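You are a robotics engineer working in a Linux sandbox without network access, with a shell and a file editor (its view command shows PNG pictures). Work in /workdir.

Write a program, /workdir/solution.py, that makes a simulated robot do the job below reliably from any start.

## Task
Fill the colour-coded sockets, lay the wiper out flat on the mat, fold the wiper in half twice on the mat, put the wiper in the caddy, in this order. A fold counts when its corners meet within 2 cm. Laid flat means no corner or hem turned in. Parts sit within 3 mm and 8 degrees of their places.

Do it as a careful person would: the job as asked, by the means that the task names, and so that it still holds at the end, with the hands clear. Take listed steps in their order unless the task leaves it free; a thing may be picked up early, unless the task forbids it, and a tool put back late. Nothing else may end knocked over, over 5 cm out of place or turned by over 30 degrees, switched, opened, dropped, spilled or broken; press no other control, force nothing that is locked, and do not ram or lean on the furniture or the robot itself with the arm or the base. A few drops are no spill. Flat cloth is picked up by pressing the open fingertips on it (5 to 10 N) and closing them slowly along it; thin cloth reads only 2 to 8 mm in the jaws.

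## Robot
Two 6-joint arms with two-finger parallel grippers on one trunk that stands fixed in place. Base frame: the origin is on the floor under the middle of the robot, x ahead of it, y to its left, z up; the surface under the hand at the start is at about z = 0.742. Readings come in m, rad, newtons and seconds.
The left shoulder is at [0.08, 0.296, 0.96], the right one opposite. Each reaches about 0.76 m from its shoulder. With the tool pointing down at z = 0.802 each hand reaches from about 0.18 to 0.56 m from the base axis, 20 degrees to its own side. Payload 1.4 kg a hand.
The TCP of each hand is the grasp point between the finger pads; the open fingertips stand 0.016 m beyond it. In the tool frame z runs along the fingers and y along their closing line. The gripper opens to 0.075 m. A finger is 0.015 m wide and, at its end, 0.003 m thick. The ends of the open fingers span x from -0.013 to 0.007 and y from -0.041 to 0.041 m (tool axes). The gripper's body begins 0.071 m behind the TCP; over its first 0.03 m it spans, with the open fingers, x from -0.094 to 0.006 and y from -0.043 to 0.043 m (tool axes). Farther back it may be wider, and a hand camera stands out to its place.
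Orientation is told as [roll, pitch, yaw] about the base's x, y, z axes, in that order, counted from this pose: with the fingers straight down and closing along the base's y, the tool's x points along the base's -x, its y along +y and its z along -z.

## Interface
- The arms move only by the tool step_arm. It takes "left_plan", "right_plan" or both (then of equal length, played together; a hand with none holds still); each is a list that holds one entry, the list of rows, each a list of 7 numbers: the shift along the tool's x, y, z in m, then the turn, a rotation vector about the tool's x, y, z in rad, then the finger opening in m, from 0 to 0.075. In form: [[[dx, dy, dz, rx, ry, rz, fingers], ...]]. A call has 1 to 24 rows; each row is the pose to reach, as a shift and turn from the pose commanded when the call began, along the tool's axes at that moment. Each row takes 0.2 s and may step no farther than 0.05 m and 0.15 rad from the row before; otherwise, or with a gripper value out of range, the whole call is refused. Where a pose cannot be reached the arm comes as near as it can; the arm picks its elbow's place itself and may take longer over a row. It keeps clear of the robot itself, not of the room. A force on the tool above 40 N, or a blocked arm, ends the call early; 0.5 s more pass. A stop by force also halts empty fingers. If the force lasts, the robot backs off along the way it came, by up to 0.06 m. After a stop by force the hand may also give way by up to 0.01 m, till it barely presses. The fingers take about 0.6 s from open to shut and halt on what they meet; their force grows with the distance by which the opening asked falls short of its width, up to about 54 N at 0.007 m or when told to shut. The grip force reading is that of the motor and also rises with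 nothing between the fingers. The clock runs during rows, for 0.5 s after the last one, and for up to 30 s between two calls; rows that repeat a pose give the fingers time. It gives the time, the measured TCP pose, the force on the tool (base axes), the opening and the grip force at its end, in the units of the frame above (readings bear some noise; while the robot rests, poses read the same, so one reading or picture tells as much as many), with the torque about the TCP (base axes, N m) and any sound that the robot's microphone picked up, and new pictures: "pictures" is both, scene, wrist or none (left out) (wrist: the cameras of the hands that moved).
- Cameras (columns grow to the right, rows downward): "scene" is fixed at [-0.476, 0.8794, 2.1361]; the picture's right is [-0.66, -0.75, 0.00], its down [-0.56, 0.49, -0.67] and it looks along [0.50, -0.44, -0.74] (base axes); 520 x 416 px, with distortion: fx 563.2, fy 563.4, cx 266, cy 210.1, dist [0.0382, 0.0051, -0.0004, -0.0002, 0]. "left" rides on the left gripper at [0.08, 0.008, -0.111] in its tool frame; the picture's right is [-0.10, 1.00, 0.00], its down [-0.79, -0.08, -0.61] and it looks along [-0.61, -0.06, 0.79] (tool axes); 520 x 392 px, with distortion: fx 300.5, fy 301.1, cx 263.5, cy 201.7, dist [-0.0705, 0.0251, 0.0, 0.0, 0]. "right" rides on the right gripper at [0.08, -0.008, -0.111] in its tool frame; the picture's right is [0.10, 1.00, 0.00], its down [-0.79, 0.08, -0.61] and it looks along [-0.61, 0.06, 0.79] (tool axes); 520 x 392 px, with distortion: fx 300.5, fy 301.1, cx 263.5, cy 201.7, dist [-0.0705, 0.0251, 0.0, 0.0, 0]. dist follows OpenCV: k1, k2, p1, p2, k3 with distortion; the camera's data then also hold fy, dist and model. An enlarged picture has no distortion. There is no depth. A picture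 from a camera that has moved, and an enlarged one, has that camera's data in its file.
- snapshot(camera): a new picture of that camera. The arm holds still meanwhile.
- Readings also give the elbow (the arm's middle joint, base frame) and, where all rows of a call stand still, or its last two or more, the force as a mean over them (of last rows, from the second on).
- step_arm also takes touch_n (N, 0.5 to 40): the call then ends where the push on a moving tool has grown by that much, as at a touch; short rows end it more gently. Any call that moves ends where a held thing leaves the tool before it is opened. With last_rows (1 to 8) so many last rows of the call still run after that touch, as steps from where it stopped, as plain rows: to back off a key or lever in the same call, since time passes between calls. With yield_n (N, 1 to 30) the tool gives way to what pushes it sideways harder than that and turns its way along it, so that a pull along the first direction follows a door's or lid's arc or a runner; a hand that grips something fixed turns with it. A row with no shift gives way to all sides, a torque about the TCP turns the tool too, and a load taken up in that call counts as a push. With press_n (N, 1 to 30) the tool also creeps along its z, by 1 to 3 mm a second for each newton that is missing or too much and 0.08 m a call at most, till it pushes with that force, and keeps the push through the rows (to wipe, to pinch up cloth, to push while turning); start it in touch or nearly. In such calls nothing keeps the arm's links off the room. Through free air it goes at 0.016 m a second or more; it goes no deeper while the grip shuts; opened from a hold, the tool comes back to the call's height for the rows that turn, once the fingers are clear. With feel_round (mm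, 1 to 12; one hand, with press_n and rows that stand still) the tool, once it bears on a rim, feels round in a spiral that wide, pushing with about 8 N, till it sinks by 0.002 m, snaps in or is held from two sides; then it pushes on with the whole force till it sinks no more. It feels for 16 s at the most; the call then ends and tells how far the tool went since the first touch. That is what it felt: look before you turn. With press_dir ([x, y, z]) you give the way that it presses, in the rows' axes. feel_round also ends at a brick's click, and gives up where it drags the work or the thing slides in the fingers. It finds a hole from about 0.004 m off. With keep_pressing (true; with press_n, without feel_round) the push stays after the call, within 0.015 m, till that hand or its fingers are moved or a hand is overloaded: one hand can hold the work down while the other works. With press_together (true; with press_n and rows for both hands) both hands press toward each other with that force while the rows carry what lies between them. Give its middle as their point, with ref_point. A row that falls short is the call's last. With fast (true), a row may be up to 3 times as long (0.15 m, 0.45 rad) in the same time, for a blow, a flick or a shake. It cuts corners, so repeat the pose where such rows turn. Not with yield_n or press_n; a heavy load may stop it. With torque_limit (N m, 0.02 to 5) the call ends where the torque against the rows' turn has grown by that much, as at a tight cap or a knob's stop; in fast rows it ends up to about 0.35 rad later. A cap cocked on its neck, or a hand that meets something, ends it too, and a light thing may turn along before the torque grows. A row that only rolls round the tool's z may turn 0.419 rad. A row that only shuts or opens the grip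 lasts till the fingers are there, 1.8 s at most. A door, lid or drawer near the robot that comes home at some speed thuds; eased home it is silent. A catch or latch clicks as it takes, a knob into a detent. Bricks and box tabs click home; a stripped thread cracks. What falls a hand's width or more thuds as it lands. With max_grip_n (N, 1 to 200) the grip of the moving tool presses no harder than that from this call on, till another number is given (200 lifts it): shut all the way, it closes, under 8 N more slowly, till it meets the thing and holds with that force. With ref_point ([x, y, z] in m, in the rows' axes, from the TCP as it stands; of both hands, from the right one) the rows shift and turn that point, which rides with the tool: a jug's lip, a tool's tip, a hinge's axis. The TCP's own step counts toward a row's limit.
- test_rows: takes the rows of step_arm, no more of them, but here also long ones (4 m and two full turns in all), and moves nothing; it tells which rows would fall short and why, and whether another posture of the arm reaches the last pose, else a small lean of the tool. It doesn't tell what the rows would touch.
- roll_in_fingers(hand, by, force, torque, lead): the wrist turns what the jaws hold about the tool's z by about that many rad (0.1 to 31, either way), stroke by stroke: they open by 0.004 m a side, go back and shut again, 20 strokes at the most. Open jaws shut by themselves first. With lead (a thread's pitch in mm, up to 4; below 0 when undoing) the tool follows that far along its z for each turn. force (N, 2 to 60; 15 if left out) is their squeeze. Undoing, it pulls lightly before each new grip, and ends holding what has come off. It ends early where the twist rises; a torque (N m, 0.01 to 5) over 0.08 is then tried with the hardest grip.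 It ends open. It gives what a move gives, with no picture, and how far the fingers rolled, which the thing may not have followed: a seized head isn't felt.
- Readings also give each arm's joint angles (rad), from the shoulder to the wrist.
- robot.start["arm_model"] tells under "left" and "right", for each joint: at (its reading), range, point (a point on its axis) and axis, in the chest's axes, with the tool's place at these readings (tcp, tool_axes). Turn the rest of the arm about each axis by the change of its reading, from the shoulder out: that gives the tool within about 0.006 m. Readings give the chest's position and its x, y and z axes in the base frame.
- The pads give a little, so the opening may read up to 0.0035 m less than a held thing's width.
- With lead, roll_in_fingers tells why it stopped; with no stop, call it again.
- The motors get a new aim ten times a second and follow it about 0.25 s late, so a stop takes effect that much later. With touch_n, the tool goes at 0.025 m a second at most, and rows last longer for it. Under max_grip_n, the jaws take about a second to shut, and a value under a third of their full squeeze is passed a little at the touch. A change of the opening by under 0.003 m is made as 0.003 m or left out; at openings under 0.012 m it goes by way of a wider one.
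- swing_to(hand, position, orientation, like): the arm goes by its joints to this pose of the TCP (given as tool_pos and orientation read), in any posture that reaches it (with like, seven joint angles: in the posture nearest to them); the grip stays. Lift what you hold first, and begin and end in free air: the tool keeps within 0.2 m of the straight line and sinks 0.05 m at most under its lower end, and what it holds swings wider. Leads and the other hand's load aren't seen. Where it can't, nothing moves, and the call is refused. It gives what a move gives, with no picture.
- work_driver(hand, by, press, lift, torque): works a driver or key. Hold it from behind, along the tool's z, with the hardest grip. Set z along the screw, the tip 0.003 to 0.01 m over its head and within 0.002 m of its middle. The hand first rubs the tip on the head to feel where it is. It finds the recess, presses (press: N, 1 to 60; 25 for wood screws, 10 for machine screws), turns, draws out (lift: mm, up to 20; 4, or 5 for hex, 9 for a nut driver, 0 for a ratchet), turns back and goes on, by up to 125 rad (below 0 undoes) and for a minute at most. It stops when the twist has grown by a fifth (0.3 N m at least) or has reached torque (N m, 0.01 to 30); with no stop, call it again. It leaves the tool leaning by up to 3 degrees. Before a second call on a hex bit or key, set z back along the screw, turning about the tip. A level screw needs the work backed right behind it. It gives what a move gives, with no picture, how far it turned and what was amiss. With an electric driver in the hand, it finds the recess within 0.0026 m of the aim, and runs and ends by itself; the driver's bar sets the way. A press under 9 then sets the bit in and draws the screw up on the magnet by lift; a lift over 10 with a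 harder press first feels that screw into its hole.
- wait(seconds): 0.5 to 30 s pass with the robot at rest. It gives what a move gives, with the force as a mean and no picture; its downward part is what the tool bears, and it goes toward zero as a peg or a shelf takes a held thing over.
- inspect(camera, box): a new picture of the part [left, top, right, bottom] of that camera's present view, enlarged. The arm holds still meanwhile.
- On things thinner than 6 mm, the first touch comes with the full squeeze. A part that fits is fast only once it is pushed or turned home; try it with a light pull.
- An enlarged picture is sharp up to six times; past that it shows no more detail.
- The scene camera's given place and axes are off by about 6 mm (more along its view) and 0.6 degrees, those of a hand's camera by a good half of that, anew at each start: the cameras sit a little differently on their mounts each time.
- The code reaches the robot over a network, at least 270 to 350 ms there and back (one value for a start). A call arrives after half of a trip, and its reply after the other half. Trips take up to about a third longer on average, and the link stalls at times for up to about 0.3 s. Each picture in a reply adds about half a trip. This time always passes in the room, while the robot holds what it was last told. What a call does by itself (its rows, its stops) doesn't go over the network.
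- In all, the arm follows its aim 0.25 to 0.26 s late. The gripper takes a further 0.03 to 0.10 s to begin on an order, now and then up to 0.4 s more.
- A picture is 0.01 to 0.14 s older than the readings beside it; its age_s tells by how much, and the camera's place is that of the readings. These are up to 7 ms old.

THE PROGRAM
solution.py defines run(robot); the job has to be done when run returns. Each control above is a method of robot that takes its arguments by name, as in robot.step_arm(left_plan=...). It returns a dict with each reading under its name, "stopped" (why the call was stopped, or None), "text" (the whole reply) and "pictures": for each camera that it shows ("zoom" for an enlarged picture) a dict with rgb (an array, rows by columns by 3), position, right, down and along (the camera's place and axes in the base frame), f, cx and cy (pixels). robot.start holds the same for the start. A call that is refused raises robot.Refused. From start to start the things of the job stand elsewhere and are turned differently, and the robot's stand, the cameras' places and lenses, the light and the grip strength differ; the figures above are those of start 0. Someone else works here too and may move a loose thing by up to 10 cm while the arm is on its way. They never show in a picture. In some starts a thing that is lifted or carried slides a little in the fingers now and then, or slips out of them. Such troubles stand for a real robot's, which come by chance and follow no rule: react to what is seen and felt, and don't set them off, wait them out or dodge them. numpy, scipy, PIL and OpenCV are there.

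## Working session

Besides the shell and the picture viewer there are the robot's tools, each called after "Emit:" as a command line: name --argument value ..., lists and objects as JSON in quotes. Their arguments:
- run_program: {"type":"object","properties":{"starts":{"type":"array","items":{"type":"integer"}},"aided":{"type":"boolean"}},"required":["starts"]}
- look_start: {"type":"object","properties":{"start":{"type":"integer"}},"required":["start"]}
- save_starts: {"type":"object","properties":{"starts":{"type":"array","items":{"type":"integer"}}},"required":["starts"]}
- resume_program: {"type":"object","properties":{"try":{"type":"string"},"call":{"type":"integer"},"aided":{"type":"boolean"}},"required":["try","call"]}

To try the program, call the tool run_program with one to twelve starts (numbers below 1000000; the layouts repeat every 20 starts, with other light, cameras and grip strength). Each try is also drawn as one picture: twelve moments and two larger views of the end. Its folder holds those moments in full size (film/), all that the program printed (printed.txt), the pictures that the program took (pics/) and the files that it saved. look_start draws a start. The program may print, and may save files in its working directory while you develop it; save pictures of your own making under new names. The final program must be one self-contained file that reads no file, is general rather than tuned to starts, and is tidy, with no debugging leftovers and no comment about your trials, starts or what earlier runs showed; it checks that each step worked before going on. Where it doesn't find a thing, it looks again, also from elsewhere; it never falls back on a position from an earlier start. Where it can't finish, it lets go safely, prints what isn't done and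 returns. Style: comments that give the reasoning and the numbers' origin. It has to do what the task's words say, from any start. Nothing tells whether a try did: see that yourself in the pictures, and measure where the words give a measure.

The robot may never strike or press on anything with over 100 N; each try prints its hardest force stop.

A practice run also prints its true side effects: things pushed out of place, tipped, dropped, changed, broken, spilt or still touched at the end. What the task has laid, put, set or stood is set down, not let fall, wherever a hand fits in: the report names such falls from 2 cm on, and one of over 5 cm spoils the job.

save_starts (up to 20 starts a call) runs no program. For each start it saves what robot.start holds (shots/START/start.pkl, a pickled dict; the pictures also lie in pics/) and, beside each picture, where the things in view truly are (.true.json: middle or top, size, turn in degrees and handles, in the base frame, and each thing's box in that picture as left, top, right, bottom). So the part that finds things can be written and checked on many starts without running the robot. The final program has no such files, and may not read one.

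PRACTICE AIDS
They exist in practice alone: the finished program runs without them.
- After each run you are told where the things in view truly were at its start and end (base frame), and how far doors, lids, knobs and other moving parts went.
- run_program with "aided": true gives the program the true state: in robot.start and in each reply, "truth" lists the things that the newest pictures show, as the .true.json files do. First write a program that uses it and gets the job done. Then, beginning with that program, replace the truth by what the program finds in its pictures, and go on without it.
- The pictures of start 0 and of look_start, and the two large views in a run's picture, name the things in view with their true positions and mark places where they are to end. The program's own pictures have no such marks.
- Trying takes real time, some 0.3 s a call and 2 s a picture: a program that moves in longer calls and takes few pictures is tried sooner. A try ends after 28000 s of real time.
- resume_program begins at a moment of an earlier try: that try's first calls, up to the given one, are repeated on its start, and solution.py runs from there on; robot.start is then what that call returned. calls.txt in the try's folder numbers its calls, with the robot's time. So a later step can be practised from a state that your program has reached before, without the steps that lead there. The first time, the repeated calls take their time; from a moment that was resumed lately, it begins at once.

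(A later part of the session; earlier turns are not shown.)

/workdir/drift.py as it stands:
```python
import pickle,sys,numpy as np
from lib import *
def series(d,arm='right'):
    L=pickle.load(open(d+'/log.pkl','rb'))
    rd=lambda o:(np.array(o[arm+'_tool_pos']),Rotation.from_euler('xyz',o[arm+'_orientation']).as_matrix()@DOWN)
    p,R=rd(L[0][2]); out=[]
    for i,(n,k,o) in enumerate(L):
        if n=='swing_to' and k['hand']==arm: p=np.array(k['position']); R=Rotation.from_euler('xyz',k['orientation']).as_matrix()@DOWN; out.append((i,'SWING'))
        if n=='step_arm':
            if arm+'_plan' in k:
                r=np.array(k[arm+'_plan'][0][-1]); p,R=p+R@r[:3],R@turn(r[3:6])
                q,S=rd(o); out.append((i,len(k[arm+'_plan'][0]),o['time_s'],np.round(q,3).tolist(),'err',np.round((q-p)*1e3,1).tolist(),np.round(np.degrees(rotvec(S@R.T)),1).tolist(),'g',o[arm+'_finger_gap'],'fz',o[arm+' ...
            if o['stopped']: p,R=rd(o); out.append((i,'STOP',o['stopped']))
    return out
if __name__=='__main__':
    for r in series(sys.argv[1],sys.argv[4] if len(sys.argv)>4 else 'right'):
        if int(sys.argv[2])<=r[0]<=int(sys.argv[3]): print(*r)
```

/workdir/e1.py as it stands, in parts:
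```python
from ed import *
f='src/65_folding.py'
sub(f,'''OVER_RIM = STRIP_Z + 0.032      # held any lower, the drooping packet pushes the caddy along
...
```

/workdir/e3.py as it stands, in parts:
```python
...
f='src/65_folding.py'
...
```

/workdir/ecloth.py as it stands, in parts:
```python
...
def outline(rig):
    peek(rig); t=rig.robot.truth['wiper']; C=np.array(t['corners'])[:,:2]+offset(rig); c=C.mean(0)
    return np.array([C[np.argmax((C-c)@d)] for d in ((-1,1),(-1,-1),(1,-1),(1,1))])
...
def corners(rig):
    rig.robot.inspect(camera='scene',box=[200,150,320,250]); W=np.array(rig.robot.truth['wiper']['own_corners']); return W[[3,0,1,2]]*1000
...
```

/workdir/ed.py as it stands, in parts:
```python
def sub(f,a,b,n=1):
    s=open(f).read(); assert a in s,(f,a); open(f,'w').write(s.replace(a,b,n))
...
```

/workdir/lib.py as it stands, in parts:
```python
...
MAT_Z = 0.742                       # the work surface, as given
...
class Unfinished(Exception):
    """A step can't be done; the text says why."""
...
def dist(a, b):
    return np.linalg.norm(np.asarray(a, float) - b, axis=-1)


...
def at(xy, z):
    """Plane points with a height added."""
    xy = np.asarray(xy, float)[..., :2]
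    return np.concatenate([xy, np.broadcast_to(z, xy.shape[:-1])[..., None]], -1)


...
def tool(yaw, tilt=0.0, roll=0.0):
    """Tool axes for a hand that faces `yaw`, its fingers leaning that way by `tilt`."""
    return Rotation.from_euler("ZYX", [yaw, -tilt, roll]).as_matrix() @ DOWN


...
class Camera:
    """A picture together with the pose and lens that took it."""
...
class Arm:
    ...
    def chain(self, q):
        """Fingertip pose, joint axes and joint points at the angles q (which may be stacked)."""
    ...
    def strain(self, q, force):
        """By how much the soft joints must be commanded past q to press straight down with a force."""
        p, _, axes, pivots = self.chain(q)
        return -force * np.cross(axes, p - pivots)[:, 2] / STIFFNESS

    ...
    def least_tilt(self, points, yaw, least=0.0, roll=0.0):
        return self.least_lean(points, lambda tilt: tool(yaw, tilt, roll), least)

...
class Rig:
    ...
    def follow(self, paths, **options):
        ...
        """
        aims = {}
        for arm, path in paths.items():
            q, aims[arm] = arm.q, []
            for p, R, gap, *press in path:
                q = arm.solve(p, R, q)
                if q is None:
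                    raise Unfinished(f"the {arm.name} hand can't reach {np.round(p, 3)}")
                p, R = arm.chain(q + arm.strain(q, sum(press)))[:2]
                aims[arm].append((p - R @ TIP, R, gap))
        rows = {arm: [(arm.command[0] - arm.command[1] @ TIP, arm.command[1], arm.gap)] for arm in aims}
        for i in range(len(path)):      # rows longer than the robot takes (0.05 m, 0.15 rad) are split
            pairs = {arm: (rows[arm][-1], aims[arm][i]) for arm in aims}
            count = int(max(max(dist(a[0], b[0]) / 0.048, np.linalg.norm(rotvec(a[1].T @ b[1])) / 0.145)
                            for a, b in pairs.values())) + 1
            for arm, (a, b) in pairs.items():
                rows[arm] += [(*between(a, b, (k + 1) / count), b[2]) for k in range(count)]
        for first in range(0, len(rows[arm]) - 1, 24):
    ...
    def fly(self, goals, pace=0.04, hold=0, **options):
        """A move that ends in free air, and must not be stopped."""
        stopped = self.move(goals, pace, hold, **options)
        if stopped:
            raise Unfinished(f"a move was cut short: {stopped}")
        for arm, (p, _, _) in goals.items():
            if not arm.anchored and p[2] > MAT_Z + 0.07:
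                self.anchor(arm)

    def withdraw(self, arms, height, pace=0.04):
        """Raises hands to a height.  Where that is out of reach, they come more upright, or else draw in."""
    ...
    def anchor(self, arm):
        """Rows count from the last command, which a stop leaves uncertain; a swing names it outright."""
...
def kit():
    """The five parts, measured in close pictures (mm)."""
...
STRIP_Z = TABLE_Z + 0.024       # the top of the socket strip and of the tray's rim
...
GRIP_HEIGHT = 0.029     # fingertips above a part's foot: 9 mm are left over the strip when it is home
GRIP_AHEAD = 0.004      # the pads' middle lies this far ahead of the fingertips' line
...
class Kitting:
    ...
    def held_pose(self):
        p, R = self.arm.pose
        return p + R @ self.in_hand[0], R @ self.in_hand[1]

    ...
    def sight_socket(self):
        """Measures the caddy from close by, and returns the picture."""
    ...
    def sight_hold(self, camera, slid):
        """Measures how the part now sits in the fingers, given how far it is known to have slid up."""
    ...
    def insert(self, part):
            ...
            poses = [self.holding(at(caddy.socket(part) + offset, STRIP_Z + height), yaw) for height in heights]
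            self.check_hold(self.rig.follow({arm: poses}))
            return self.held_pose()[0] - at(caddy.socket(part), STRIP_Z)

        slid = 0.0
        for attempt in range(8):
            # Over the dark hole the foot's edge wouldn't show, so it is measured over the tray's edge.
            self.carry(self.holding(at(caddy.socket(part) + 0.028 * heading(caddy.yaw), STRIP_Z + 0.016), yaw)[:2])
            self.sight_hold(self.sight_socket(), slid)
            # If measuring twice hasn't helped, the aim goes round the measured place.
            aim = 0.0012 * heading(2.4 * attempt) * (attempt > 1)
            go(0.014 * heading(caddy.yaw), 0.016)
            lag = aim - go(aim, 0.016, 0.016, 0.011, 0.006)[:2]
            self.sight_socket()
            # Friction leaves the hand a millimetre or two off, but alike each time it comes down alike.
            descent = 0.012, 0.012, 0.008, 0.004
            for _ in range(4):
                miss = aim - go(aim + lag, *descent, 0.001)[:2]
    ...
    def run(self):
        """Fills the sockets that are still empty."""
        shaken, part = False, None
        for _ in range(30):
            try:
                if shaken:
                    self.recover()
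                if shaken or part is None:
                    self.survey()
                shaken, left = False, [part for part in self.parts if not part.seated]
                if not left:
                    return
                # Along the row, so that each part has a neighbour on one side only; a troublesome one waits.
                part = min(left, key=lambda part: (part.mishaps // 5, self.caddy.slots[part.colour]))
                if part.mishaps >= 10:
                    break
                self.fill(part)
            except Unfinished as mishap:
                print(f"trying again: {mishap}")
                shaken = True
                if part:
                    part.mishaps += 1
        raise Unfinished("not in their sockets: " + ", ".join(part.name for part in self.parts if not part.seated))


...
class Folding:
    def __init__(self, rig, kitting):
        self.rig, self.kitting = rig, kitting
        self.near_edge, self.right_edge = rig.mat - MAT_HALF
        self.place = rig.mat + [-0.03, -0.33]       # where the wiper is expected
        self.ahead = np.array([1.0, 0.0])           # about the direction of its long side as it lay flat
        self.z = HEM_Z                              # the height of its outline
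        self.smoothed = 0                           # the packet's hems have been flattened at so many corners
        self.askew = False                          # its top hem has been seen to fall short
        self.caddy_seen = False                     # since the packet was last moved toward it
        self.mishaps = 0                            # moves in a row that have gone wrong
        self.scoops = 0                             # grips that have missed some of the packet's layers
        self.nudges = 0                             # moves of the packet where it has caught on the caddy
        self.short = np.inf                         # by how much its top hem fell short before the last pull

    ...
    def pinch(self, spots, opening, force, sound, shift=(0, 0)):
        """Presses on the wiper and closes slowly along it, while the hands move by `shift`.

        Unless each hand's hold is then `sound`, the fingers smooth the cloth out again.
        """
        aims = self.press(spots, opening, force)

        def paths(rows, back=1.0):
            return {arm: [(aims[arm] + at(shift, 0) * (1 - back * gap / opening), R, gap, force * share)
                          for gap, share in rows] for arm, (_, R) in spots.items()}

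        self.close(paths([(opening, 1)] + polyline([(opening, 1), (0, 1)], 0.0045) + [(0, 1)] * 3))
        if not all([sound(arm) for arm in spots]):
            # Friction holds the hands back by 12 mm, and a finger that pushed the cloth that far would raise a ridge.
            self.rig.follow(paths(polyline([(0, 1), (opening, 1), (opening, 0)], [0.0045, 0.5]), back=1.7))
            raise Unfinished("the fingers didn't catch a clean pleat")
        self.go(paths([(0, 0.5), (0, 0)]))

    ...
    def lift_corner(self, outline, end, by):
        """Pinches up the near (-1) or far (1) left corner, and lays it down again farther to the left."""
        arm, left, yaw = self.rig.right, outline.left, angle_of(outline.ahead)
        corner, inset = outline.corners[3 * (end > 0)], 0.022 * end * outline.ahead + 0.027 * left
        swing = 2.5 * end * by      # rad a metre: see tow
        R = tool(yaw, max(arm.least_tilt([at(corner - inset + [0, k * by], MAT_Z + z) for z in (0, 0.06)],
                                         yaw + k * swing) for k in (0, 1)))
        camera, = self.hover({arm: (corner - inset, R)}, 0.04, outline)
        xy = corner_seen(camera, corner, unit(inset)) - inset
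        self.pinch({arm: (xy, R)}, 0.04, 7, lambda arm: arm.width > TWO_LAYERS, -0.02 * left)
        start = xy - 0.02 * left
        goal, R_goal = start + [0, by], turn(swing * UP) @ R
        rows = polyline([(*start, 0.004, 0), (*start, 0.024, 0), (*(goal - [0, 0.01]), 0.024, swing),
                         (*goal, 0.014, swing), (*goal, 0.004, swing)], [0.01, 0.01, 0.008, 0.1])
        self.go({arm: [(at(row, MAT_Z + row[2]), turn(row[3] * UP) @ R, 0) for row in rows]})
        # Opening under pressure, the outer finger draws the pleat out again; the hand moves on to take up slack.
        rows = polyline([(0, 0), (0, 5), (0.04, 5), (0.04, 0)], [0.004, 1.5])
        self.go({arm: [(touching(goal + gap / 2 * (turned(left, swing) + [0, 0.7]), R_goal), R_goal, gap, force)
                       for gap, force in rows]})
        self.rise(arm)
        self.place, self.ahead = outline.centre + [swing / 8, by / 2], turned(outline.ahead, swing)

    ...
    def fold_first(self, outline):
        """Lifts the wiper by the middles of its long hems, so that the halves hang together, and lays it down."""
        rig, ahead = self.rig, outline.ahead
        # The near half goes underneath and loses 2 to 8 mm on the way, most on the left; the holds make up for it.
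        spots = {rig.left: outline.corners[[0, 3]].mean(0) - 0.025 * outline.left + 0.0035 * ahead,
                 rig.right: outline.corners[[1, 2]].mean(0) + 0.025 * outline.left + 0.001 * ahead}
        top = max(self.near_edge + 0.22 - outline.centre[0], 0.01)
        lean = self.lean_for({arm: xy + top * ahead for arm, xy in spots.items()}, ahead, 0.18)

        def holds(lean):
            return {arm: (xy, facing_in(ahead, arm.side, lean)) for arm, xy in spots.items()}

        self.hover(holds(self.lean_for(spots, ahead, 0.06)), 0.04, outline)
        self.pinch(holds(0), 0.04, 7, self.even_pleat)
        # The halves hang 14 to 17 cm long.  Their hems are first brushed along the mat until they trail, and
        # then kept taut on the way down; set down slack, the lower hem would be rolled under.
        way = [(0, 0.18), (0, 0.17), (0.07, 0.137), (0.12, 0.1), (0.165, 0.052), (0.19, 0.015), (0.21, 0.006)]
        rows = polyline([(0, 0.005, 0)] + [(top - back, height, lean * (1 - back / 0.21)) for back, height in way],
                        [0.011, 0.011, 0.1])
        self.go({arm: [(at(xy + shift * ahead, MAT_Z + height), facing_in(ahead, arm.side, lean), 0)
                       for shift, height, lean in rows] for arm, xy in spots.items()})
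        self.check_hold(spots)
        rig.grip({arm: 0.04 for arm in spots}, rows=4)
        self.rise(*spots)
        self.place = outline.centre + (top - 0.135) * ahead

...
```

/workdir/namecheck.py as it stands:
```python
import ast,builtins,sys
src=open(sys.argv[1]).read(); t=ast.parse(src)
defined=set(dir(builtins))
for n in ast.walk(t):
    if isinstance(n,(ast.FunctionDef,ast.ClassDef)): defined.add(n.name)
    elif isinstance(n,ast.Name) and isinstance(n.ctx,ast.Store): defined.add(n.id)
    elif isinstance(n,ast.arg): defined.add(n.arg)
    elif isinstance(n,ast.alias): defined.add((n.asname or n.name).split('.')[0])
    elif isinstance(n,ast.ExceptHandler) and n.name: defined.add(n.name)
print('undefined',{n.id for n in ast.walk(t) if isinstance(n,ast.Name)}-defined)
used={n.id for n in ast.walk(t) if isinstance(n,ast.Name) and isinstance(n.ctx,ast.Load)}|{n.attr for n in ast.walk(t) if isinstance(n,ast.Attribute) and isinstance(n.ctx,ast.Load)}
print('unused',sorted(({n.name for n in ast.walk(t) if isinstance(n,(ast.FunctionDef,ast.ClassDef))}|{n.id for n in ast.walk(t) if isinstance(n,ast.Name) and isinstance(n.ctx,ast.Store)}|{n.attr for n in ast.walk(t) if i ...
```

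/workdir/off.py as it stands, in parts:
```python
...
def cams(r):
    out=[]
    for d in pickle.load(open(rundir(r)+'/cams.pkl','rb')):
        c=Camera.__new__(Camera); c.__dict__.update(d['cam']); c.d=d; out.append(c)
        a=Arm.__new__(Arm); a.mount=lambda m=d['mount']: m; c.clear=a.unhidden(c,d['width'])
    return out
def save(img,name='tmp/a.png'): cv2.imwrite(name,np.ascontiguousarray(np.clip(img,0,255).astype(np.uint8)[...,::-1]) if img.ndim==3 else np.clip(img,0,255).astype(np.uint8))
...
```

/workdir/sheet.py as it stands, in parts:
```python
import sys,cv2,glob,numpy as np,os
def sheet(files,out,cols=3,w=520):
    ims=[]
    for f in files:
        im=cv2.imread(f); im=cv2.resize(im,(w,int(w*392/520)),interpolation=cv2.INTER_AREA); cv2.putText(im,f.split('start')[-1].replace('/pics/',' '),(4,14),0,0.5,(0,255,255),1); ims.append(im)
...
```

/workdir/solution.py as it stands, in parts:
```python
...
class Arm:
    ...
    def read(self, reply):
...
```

```bash
cd /workdir && ls runs/193_start128/pics | grep png | sed -n 18,50p | tr '\n' ' '; python - <<'E'
from sheet import sheet
import glob
fs=[f for f in sorted(glob.glob('runs/193_start128/pics/*.png')) if 146<=int(f.split('/')[-1][:3])<=172]
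print(fs); sheet(fs[:6],'tmp/s.png',3,520)
E
python drift.py runs/193_start128 226 300 left | cut -c1-200 | awk 'NR>22 && NR<=60'
```

```text
036_zoom.png 040_left.png 041_zoom.png 045_left.png 047_zoom.png 051_left.png 052_zoom.png 058_left.png 060_left.png 063_left.png 067_zoom.png 074_zoom.png 078_zoom.png 091_left.png 094_zoom.png 102_zoom.png 105_zoom.png 112_left.png 116_zoom.png 123_zoom.png 126_zoom.png 136_zoom.png 140_zoom.png 150_zoom.png 154_zoom.png 164_zoom.png 167_zoom.png 176_left.png 179_zoom.png 186_zoom.png 190_zoom.png 200_zoom.png 203_zoom.png ['runs/193_start128/pics/150_zoom.png', 'runs/193_start128/pics/154_zoom.png', 'runs/193_start128/pics/164_zoom.png', 'runs/193_start128/pics/167_zoom.png']
252 6 401.1 [0.352, 0.006, 0.801] err [-8.1, 10.8, 4.0] [2.2, 2.1, 0.3] g 0.0177 fz 3.5 None
253 3 402.6 [0.35, 0.0, 0.795] err [-10.1, 5.3, 13.2] [1.2, 2.3, 0.2] g 0.0177 fz 5.2 None
254 3 404.2 [0.358, -0.004, 0.783] err [-2.4, 0.5, 1.1] [0.1, 0.5, 0.2] g 0.0377 fz 0.3 None
255 5 406.2 [0.358, -0.003, 0.864] err [-0.0, 0.0, -3.0] [0.3, 0.3, 0.0] g 0.0377 fz 0.2 None
256 3 407.9 [0.358, -0.003, 0.864] err [0.1, 0.0, -3.2] [0.3, 0.4, 0.0] g 0.0449 fz -0.2 None
258 11 413.8 [0.193, 0.304, 0.968] err [0.5, 0.4, 0.7] [-0.1, -0.5, 0.4] g 0.0747 fz 0.4 None
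260 5 416.3 [0.3, 0.369, 0.966] err [-2.6, -2.2, -0.0] [-0.0, 0.3, 0.2] g 0.0747 fz -0.3 None
262 4 418.6 [0.382, 0.304, 0.958] err [0.2, 0.2, 2.1] [-0.0, -0.2, -0.1] g 0.0747 fz -0.1 None
264 9 423.1 [0.295, 0.16, 0.966] err [0.5, 1.4, -1.1] [0.0, 0.3, 0.3] g 0.0747 fz -0.8 None
266 6 425.7 [0.215, 0.209, 0.956] err [-0.5, -0.8, -0.6] [-0.3, -0.2, 0.4] g 0.0747 fz 0.7 None
268 23 431.8 [0.23, 0.455, 0.958] err [-4.0, -1.3, 1.6] [-0.0, 0.1, -0.4] g 0.0747 fz -0.7 None
270 6 434.6 [0.362, 0.447, 0.956] err [-0.6, -2.0, 0.2] [0.2, -0.2, 0.4] g 0.0747 fz -0.1 None
273 12 441.4 [0.356, 0.036, 0.865] err [-3.8, 0.5, -1.8] [0.0, 0.1, -0.0] g 0.0377 fz 0.5 None
275 5 444.2 [0.358, 0.024, 0.81] err [0.6, 2.3, 1.4] [-0.3, -0.1, 0.4] g 0.0377 fz -0.1 None
276 2 445.5 [0.358, 0.022, 0.784] err [1.6, 1.7, 1.3] [-0.2, -0.0, 0.1] g 0.0377 fz 0.4 None
277 2 446.8 [0.356, 0.018, 0.765] err [1.1, -1.1, 2.7] [-0.2, -0.1, -0.1] g 0.0377 fz 1.5 None
278 3 448.8 [0.356, 0.019, 0.764] err [0.8, -0.7, 1.5] [-0.1, 0.1, -0.1] g 0.0207 fz 0.1 None
279 3 450.3 [0.354, 0.021, 0.768] err [-2.0, 1.6, -7.4] [0.6, 0.8, 0.1] g 0.0207 fz 0.1 None
280 21 455.4 [0.362, -0.006, 0.778] err [-0.1, 0.3, -3.4] [0.2, -0.1, 0.3] g 0.0207 fz -0.3 None
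281 18 459.9 [0.357, -0.007, 0.772] err [-2.7, -0.4, -4.1] [0.4, 0.4, -0.5] g 0.0207 fz -0.2 None
282 3 461.4 [0.359, -0.008, 0.764] err [-0.4, -1.5, 3.1] [-0.1, -0.2, -0.4] g 0.0207 fz 1.6 None
283 3 463.1 [0.359, -0.008, 0.763] err [-0.7, -0.9, 1.9] [-0.1, -0.2, -0.3] g 0.0375 fz -0.3 None
284 6 465.2 [0.357, -0.006, 0.861] err [-1.4, -0.2, -6.9] [0.5, 0.5, 0.1] g 0.0375 fz 0.1 None
285 13 468.9 [0.363, -0.004, 0.87] err [0.4, 0.7, 1.0] [0.1, -0.0, 0.7] g 0.0375 fz -0.6 None
286 15 472.9 [0.359, -0.006, 0.866] err [-1.1, -0.6, -2.2] [0.3, 0.5, -0.4] g 0.0375 fz -0.1 None
288 7 475.8 [0.355, -0.014, 0.818] err [-0.5, -0.7, 0.8] [-0.2, 0.3, -0.0] g 0.0375 fz 0.6 None
289 1 476.8 [0.355, -0.015, 0.812] err [0.2, -1.4, 2.8] [-0.3, 0.2, -0.1] g 0.0375 fz 0.6 None
290 2 478.1 [0.355, -0.014, 0.788] err [0.1, -1.1, 2.9] [-0.2, 0.3, 0.1] g 0.0375 fz -0.1 None
291 2 479.4 [0.354, -0.015, 0.766] err [0.1, -2.0, 2.7] [-0.3, 0.3, 0.0] g 0.0375 fz 1.1 None
292 3 481.1 [0.354, -0.015, 0.767] err [0.1, -1.9, 2.9] [-0.2, 0.1, 0.0] g 0.02 fz 0.6 None
293 4 482.8 [0.354, -0.012, 0.806] err [-0.9, 1.0, -5.7] [0.7, 0.4, 0.1] g 0.02 fz -0.1 None
294 18 487.4 [0.369, -0.004, 0.811] err [-0.1, -1.2, 0.2] [0.6, -0.4, -0.3] g 0.02 fz 0.5 None
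295 4 489.2 [0.368, -0.002, 0.803] err [-0.7, -0.1, 0.9] [0.4, -0.3, -0.3] g 0.02 fz -0.2 None
296 3 490.8 [0.367, -0.003, 0.79] err [-1.9, -0.8, 2.1] [0.6, 0.2, -0.4] g 0.02 fz 1.1 None
297 3 492.5 [0.368, -0.003, 0.789] err [-0.4, -0.5, 1.3] [0.0, -0.1, -0.1] g 0.038 fz 0.3 None
298 4 494.2 [0.368, -0.002, 0.864] err [-0.4, 0.5, -3.4] [0.3, 0.5, -0.2] g 0.038 fz -0.5 None
299 7 496.6 [0.361, -0.005, 0.866] err [0.9, 0.6, -2.1] [0.1, 0.5, 0.0] g 0.038 fz 0.1 None
```

View /workdir/tmp/s.png

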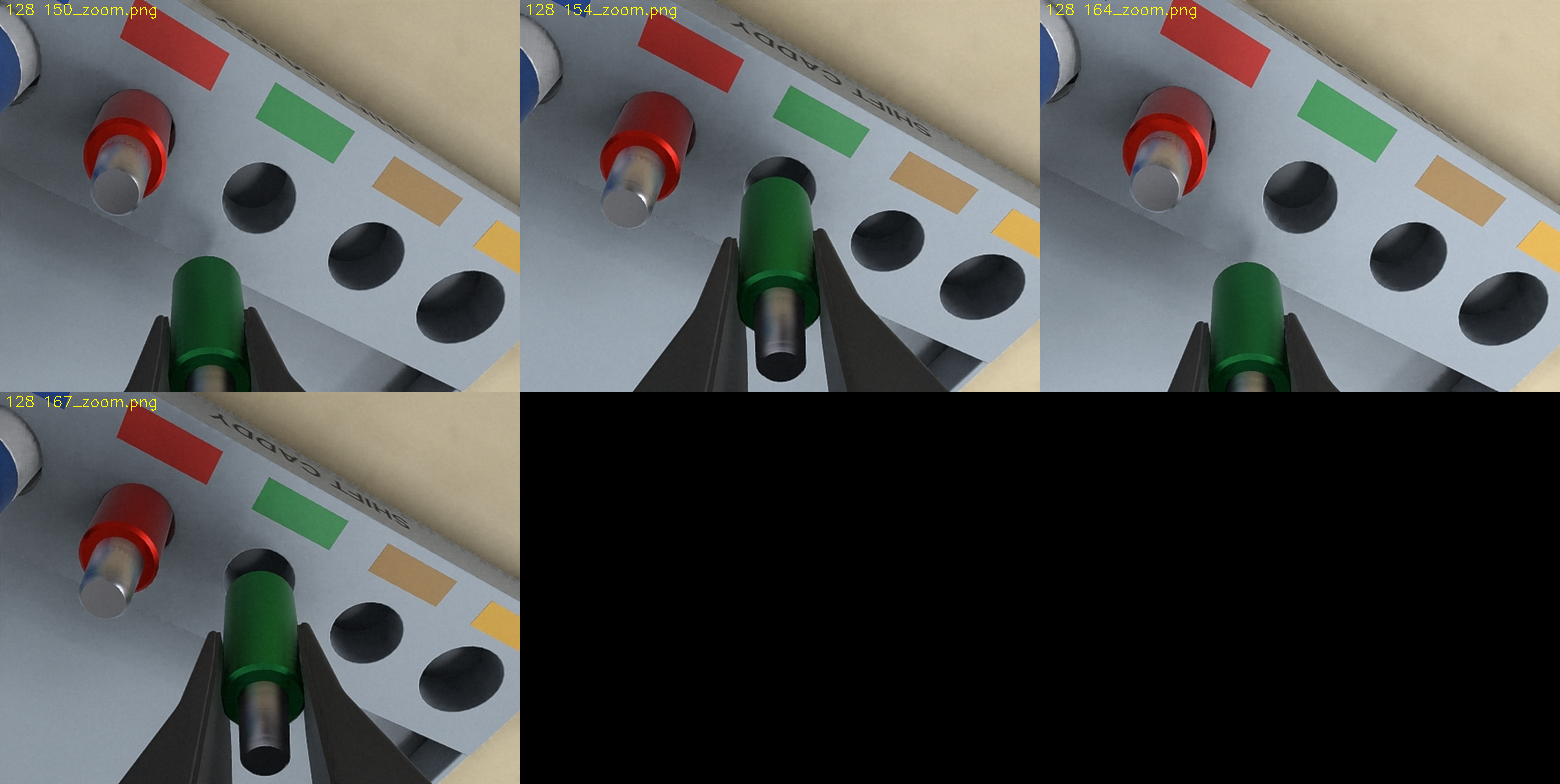

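```bash
cd /workdir && cat runs/193_start132/printed.txt | cut -c1-500; grep -n "seen\|pinched" runs/193_start132/trace.txt | cut -c1-200 | head -24; python - <<'E'
import pickle,numpy as np
from PIL import Image
import lib,sys
sys.modules['__main__'].__dict__.update(lib.__dict__)
C=pickle.load(open('runs/193_start132/cams.pkl','rb'))
sel=[c for c in C if c['width']<0.004 and c['width']>0.0005 and not c['zoom']]
print([(c['n'],c['arm'],round(c['width']*1e3,1)) for c in sel])
sel=[c for c in sel if c['arm']=='right'][:8]
ims=[Image.fromarray(np.asarray(c['cam']['rgb']).astype('uint8')).crop((130,120,400,330)).resize((405,315)) for c in sel]
W=Image.new('RGB',(405*4,630))
for i,m in enumerate(ims): W.paste(m,(405*(i%4),315*(i//4)))
W.save('tmp/s.png')
E
```

```text
trying again: the fingers didn't catch a clean pleat
trying again: the fingers didn't catch a clean pleat
trying again: the fingers didn't catch a clean pleat
trying again: the fingers didn't catch a clean pleat
trying again: the fingers didn't catch a clean pleat
trying again: the fingers didn't catch a clean pleat
trying again: the fingers didn't catch a clean pleat
trying again: the fingers didn't catch all the wiper's layers
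F8 F3 [32.6,2.4] F7 F7 F8 ? F7 F7 F14 F16 ? F9 ? F8 F7 ? F9 F8 ? F11 [2.0,2.0] S7 S8 S7 [4.1,6.1] P24(-2,3,1|-14,1,19|-13,-4,20) P21(-1,3,1|-9,0,19|-11,-4,16) h7 P11(-1,2,1|1,2,11|-3,-2,10) h3 P11 P11 cad0 P11 scoop3.7 cad0 P11 h6
3:151 seen t222 [[326,-336,0],[354,-602,0],[690,-565,-1],[655,-289,-1]] top8 w32.6,75.0 | size[337 270] flaw4 [6 4 2 2] err[2 4 1 4] uns0 folds0
5:166 seen t243 [[255,-348,0],[292,-622,0],[626,-571,-1],[584,-297,-1]] top3 w32.6,75.0 | size[337 272] flaw6 [6 2 2 3] err[5 3 2 2] uns0 folds0
6:173 pinched t255 [[256,-346,0],[300,-620,0],[632,-558,-1],[587,-318,-1]] top14 w32.6,2.4
8:184 seen t276 [[266,-328,0],[375,-581,0],[682,-446,-1],[572,-192,1]] top7 w32.6,75.0 | size[337 274] flaw5 [5 3 2 4] err[4 3 1 3] uns0 folds0
10:199 seen t298 [[270,-250,2],[421,-480,0],[699,-293,-1],[547,-63,1]] top7 w32.6,75.0 | size[336 274] flaw5 [5 2 3 4] err[4 2 2 2] uns0 folds0
12:215 seen t324 [[311,41,2],[304,-236,2],[637,-242,1],[646,32,1]] top8 w32.6,75.0 | size[335 275] flaw6 [4 3 2 7] err[1 1 2 3] uns0 folds0
14:239 seen t380 [[314,31,2],[328,-245,2],[624,-252,1],[646,25,1]] top17 w40.1,75.0 | size[320 276] flaw11 [11  2  1  7] err[6 8 7 8] uns0 foldsNone
16:254 seen t401 [[296,38,2],[272,-238,2],[605,-263,1],[627,13,1]] top7 w40.1,75.0 | size[336 273] flaw5 [5 3 4 5] err[2 3 4 2] uns0 folds0
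18:270 seen t425 [[317,43,2],[311,-231,2],[643,-238,1],[651,38,1]] top7 w40.1,74.8 | size[336 273] flaw7 [5 3 3 8] err[1 2 3 3] uns0 folds0
20:292 seen t465 [[323,41,2],[328,-236,3],[634,-246,1],[655,30,1]] top14 w39.9,75.0 | size[324 274] flaw7 [8 4 4 9] err[4 8 6 6] uns0 folds0
22:314 seen t508 [[334,47,2],[324,-230,3],[630,-250,1],[657,26,1]] top16 w39.6,75.0 | size[322 275] flaw9 [7 4 3 9] err[3 5 6 8] uns0 folds0
24:336 seen t554 [[344,50,2],[328,-228,2],[626,-256,1],[664,19,1]] top14 w39.9,74.5 | size[316 273] flaw10 [ 6  3  3 10] err[2 8 7 4] uns0 foldsNone
26:351 seen t575 [[319,54,2],[274,-219,2],[605,-266,1],[645,8,1]] top9 w39.9,75.0 | size[336 273] flaw6 [5 4 5 6] err[2 2 4 3] uns0 folds0
28:373 seen t624 [[328,48,2],[296,-227,3],[589,-275,1],[648,-4,1]] top14 w39.8,75.0 | size[317 273] flaw8 [8 3 2 8] err[5 8 7 5] uns0 foldsNone
30:388 seen t646 [[306,56,2],[243,-213,2],[568,-283,1],[628,-13,1]] top8 w39.8,75.0 | size[336 272] flaw5 [5 4 3 6] err[3 3 4 3] uns0 folds0
32:403 seen t668 [[320,49,2],[308,-225,2],[638,-238,1],[653,38,1]] top7 w39.8,75.0 | size[336 272] flaw8 [5 3 3 8] err[2 3 5 3] uns0 folds0
34:424 seen t711 [[332,48,2],[326,-229,3],[623,-250,1],[657,26,1]] top14 w39.8,74.5 | size[317 274] flaw8 [6 5 2 7] err[4 8 7 5] uns0 foldsNone
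36:439 seen t732 [[308,53,2],[269,-221,2],[599,-261,1],[634,13,1]] top9 w39.8,74.8 | size[335 273] flaw5 [5 3 3 5] err[3 3 4 3] uns0 folds0
38:455 seen t756 [[317,47,2],[305,-228,2],[636,-239,1],[648,37,1]] top8 w39.8,75.0 | size[337 272] flaw7 [4 4 4 8] err[2 3 5 4] uns0 folds0
40:476 seen t822 [[331,49,2],[317,-228,2],[626,-245,1],[649,30,1]] top13 w40.1,75.0 | size[320 276] flaw6 [5 3 5 7] err[3 4 7 6] uns0 foldsNone
42:491 seen t844 [[312,52,2],[279,-223,2],[611,-253,1],[637,22,1]] top11 w40.1,75.0 | size[335 273] flaw5 [6 4 4 6] err[3 2 5 4] uns0 folds0
43:502 pinched t863 [[327,52,2],[292,-224,2],[595,-257,1],[626,19,1]] top18 w2.0,2.0
45:518 seen t894 [[433,37,1],[401,-239,1],[403,-240,3],[440,35,2]] top12 w39.9,75.0 | size[166 275] flaw5 [2 4 4 6] err[9 3 2 2] uns0 folds1
47:534 seen t922 [[274,27,1],[548,-11,1],[549,-9,3],[277,34,1]] top11 w39.9,75.0 | size[167 276] flaw5 [4 1 4 4] err[7 4 2 1] uns0 folds1
[(223, 'left', 1.9), (224, 'right', 1.9), (277, 'left', 1.9), (278, 'right', 2.0), (300, 'left', 1.9), (301, 'right', 2.6), (322, 'left', 2.0), (323, 'right', 2.6), (359, 'left', 1.9), (360, 'right', 2.0), (410, 'left', 2.0), (411, 'right', 2.0), (462, 'left', 2.6), (463, 'right', 1.9), (499, 'left', 2.0), (500, 'right', 2.0)]
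```

View /workdir/tmp/s.png

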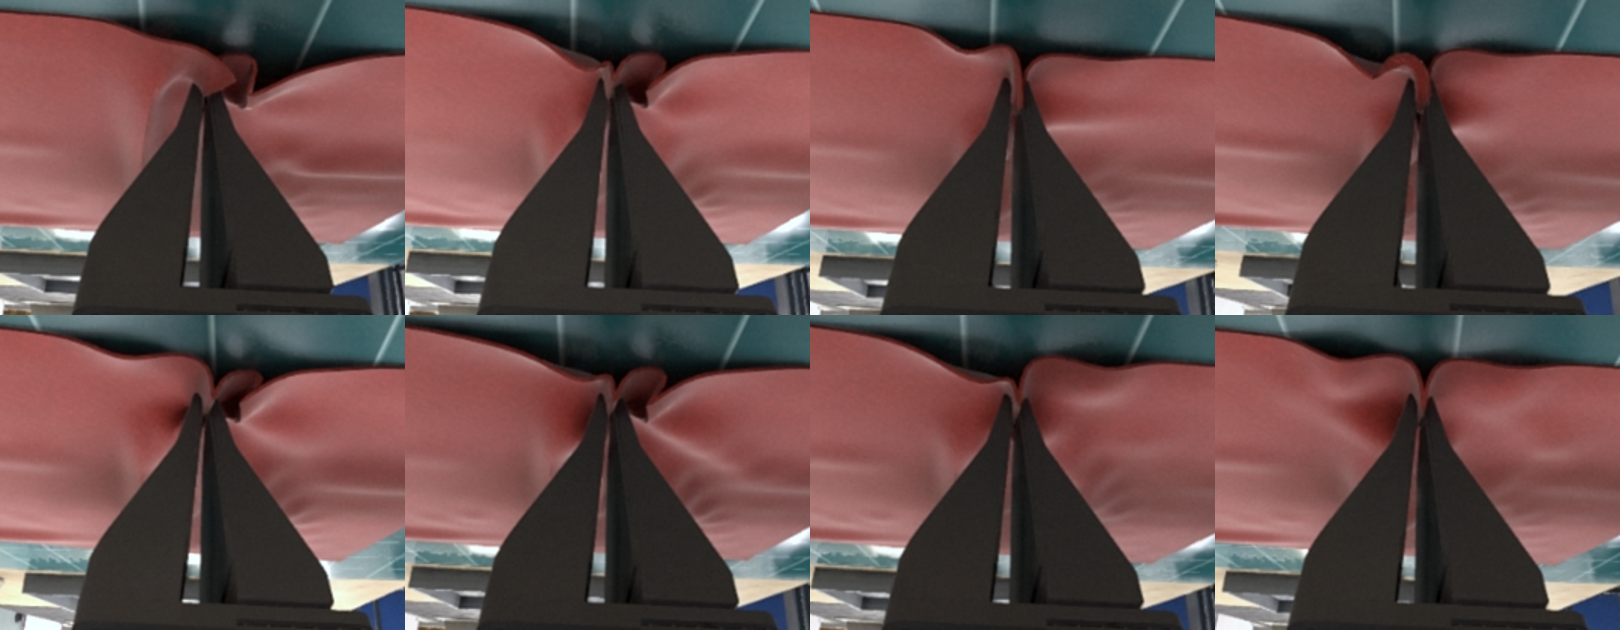

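```bash
cd /workdir && cp -r src tmp/src_1510 && PYTHONPATH=. python - <<'E'
from ed import sub
A='src/20_arm.py'
sub(A,'''        for arm, (p, _, _) in goals.items():
            if not arm.anchored and p[2] > MAT_Z + 0.07:
                self.anchor(arm)
''','''        for arm, (p, _, _) in goals.items():
            # In free air a hand rests within 7 mm of its command; farther off, the robot counts from another one.
            if p[2] > MAT_Z + 0.07 and (not arm.anchored or dist(arm.read_p, arm.command[0]) > 0.011):
                self.anchor(arm)
''')
sub(A,'''                p, R = arm.chain(q + arm.strain(q, sum(press)))[:2]
''','''                if press and q[2] < 0.6:    # pressing at full reach, the robot may quietly shorten the command
                    arm.anchored = False
                p, R = arm.chain(q + arm.strain(q, sum(press)))[:2]
''')
F='src/65_folding.py'
sub(F,'''        R = tool(yaw, max(arm.least_tilt([at(corner - inset + [0, k * by], MAT_Z + z) for z in (0, 0.06)],
                                         yaw + k * swing) for k in (0, 1)))
''','''        R = tool(yaw, max(arm.least_tilt([at(corner - inset + shift, MAT_Z + z) for z in (0, 0.06)], yaw + k * swing)
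                          for shift, k in ((-0.02 * left, 0), ([0, by], 1))))
''')
sub(F,'''        self.scoops = 0                             # grips that have missed some of the packet's layers
''','''        self.bad_pleats = 0                         # pinches that had to be let go again
        self.scoops = 0                             # grips that have missed some of the packet's layers
''')
sub(F,'''            raise Unfinished("the fingers didn't catch a clean pleat")
''','''            self.bad_pleats += 1
            raise Unfinished("the fingers didn't catch a clean pleat")
''')
sub(F,'''        # The near half goes underneath and loses 2 to 8 mm on the way, most on the left; the holds make up for it.
        spots = {rig.left: outline.corners[[0, 3]].mean(0) - 0.025 * outline.left + 0.0035 * ahead,
                 rig.right: outline.corners[[1, 2]].mean(0) + 0.025 * outline.left + 0.001 * ahead}
''','''        # A hem that has rucked once tends to do so again, so the next pinch is farther from it, or lighter.
        inset, force = 0.025 + 0.006 * (self.bad_pleats % 2), 7 - 1.5 * (self.bad_pleats // 2 % 2)
        # The near half goes underneath and loses 2 to 8 mm on the way, most on the left; the holds make up for it.
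        spots = {rig.left: outline.corners[[0, 3]].mean(0) - inset * outline.left + 0.0035 * ahead,
                 rig.right: outline.corners[[1, 2]].mean(0) + inset * outline.left + 0.001 * ahead}
''')
sub(F,"self.pinch(holds(0), 0.04, 7, self.even_pleat)","self.pinch(holds(0), 0.04, force, self.even_pleat)")
sub(F,'''        for _ in range(30):
            try:
                if self.mishaps:''','''        for _ in range(40):
            try:
                if self.mishaps:''')
K='src/55_kitting.py'
sub(K,'''            self.sight_hold(self.sight_socket(), slid)
''','''            # Where the hand is held up on the way, the part has slid down in the fingers and stands on the strip.
            height = self.held_pose()[0][2] - STRIP_Z
            self.sight_hold(self.sight_socket(), -height if height > 0.026 else slid)
''')
E
./mk.sh cdev.py c2.py; python - <<'E'
# offline: does the hold measurement find the slid brush, given the hint?  And how high is the hand held normally?
import pickle,numpy as np,sys,glob
import lib
from lib import *
from drift import series
hs=[]
for d in glob.glob('runs/19[03]_*'):
    S=[r for r in series(d,'left') if len(r)>4]
    for r in S:
        if r[1]>=8 and 0.012<r[8]<0.03 and 0.81<r[3][2]<0.85 and r[3][1]>0.17: hs.append(r[5][2])
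print(len(hs),np.percentile(hs,[0,50,90,97,100]))
C=pickle.load(open('runs/193_start128/cams.pkl','rb'))
c=[c for c in C if c['n']==156][0]
cam=Camera.__new__(Camera); cam.__dict__.update(c['cam'])
class A: pose=c['pose']
K=Kitting.__new__(Kitting); K.arm=A; K.held=[p for p in kit() if 'brush' in p.name][0]
for hint in (0,None):
    K.in_hand=np.array([-GRIP_AHEAD,0,GRIP_HEIGHT]),np.array([0,0,-1.0])
    h=K.held_pose()[0][2]-STRIP_Z
    try: K.sight_hold(cam,-h if hint is None else 0); print(hint,h,K.in_hand,K.held_pose()[0][2]-STRIP_Z)
    except Unfinished as e: print(hint,h,e)
E
```

```text
122 [-5.4   -0.75   0.6    1.796 15.1  ]
0 0.030764366732237036 (array([ 0.00106558, -0.00021874,  0.03963125]), array([-1.13631793e-01,  4.13473926e-16, -9.93522932e-01])) 0.020157635521844575
None 0.030764366732237036 (array([-0.00044706, -0.00017584,  0.05976069]), array([-1.55618152e-02,  4.09470459e-16, -9.99878908e-01])) 2.2648205419750767e-05
```

```bash
cd /workdir && cat src/*.py > solution.py && python namecheck.py solution.py; awk 'length>120' solution.py | wc -l; python -c "import ast;ast.parse(open('solution.py').read())"; grep -n -i "start [0-9]\|trial\|run [0-9]\|open(" solution.py; cp solution.py tmp/final_v3.py
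```

```text
undefined set()
unused ['_', '__init__']
0
```

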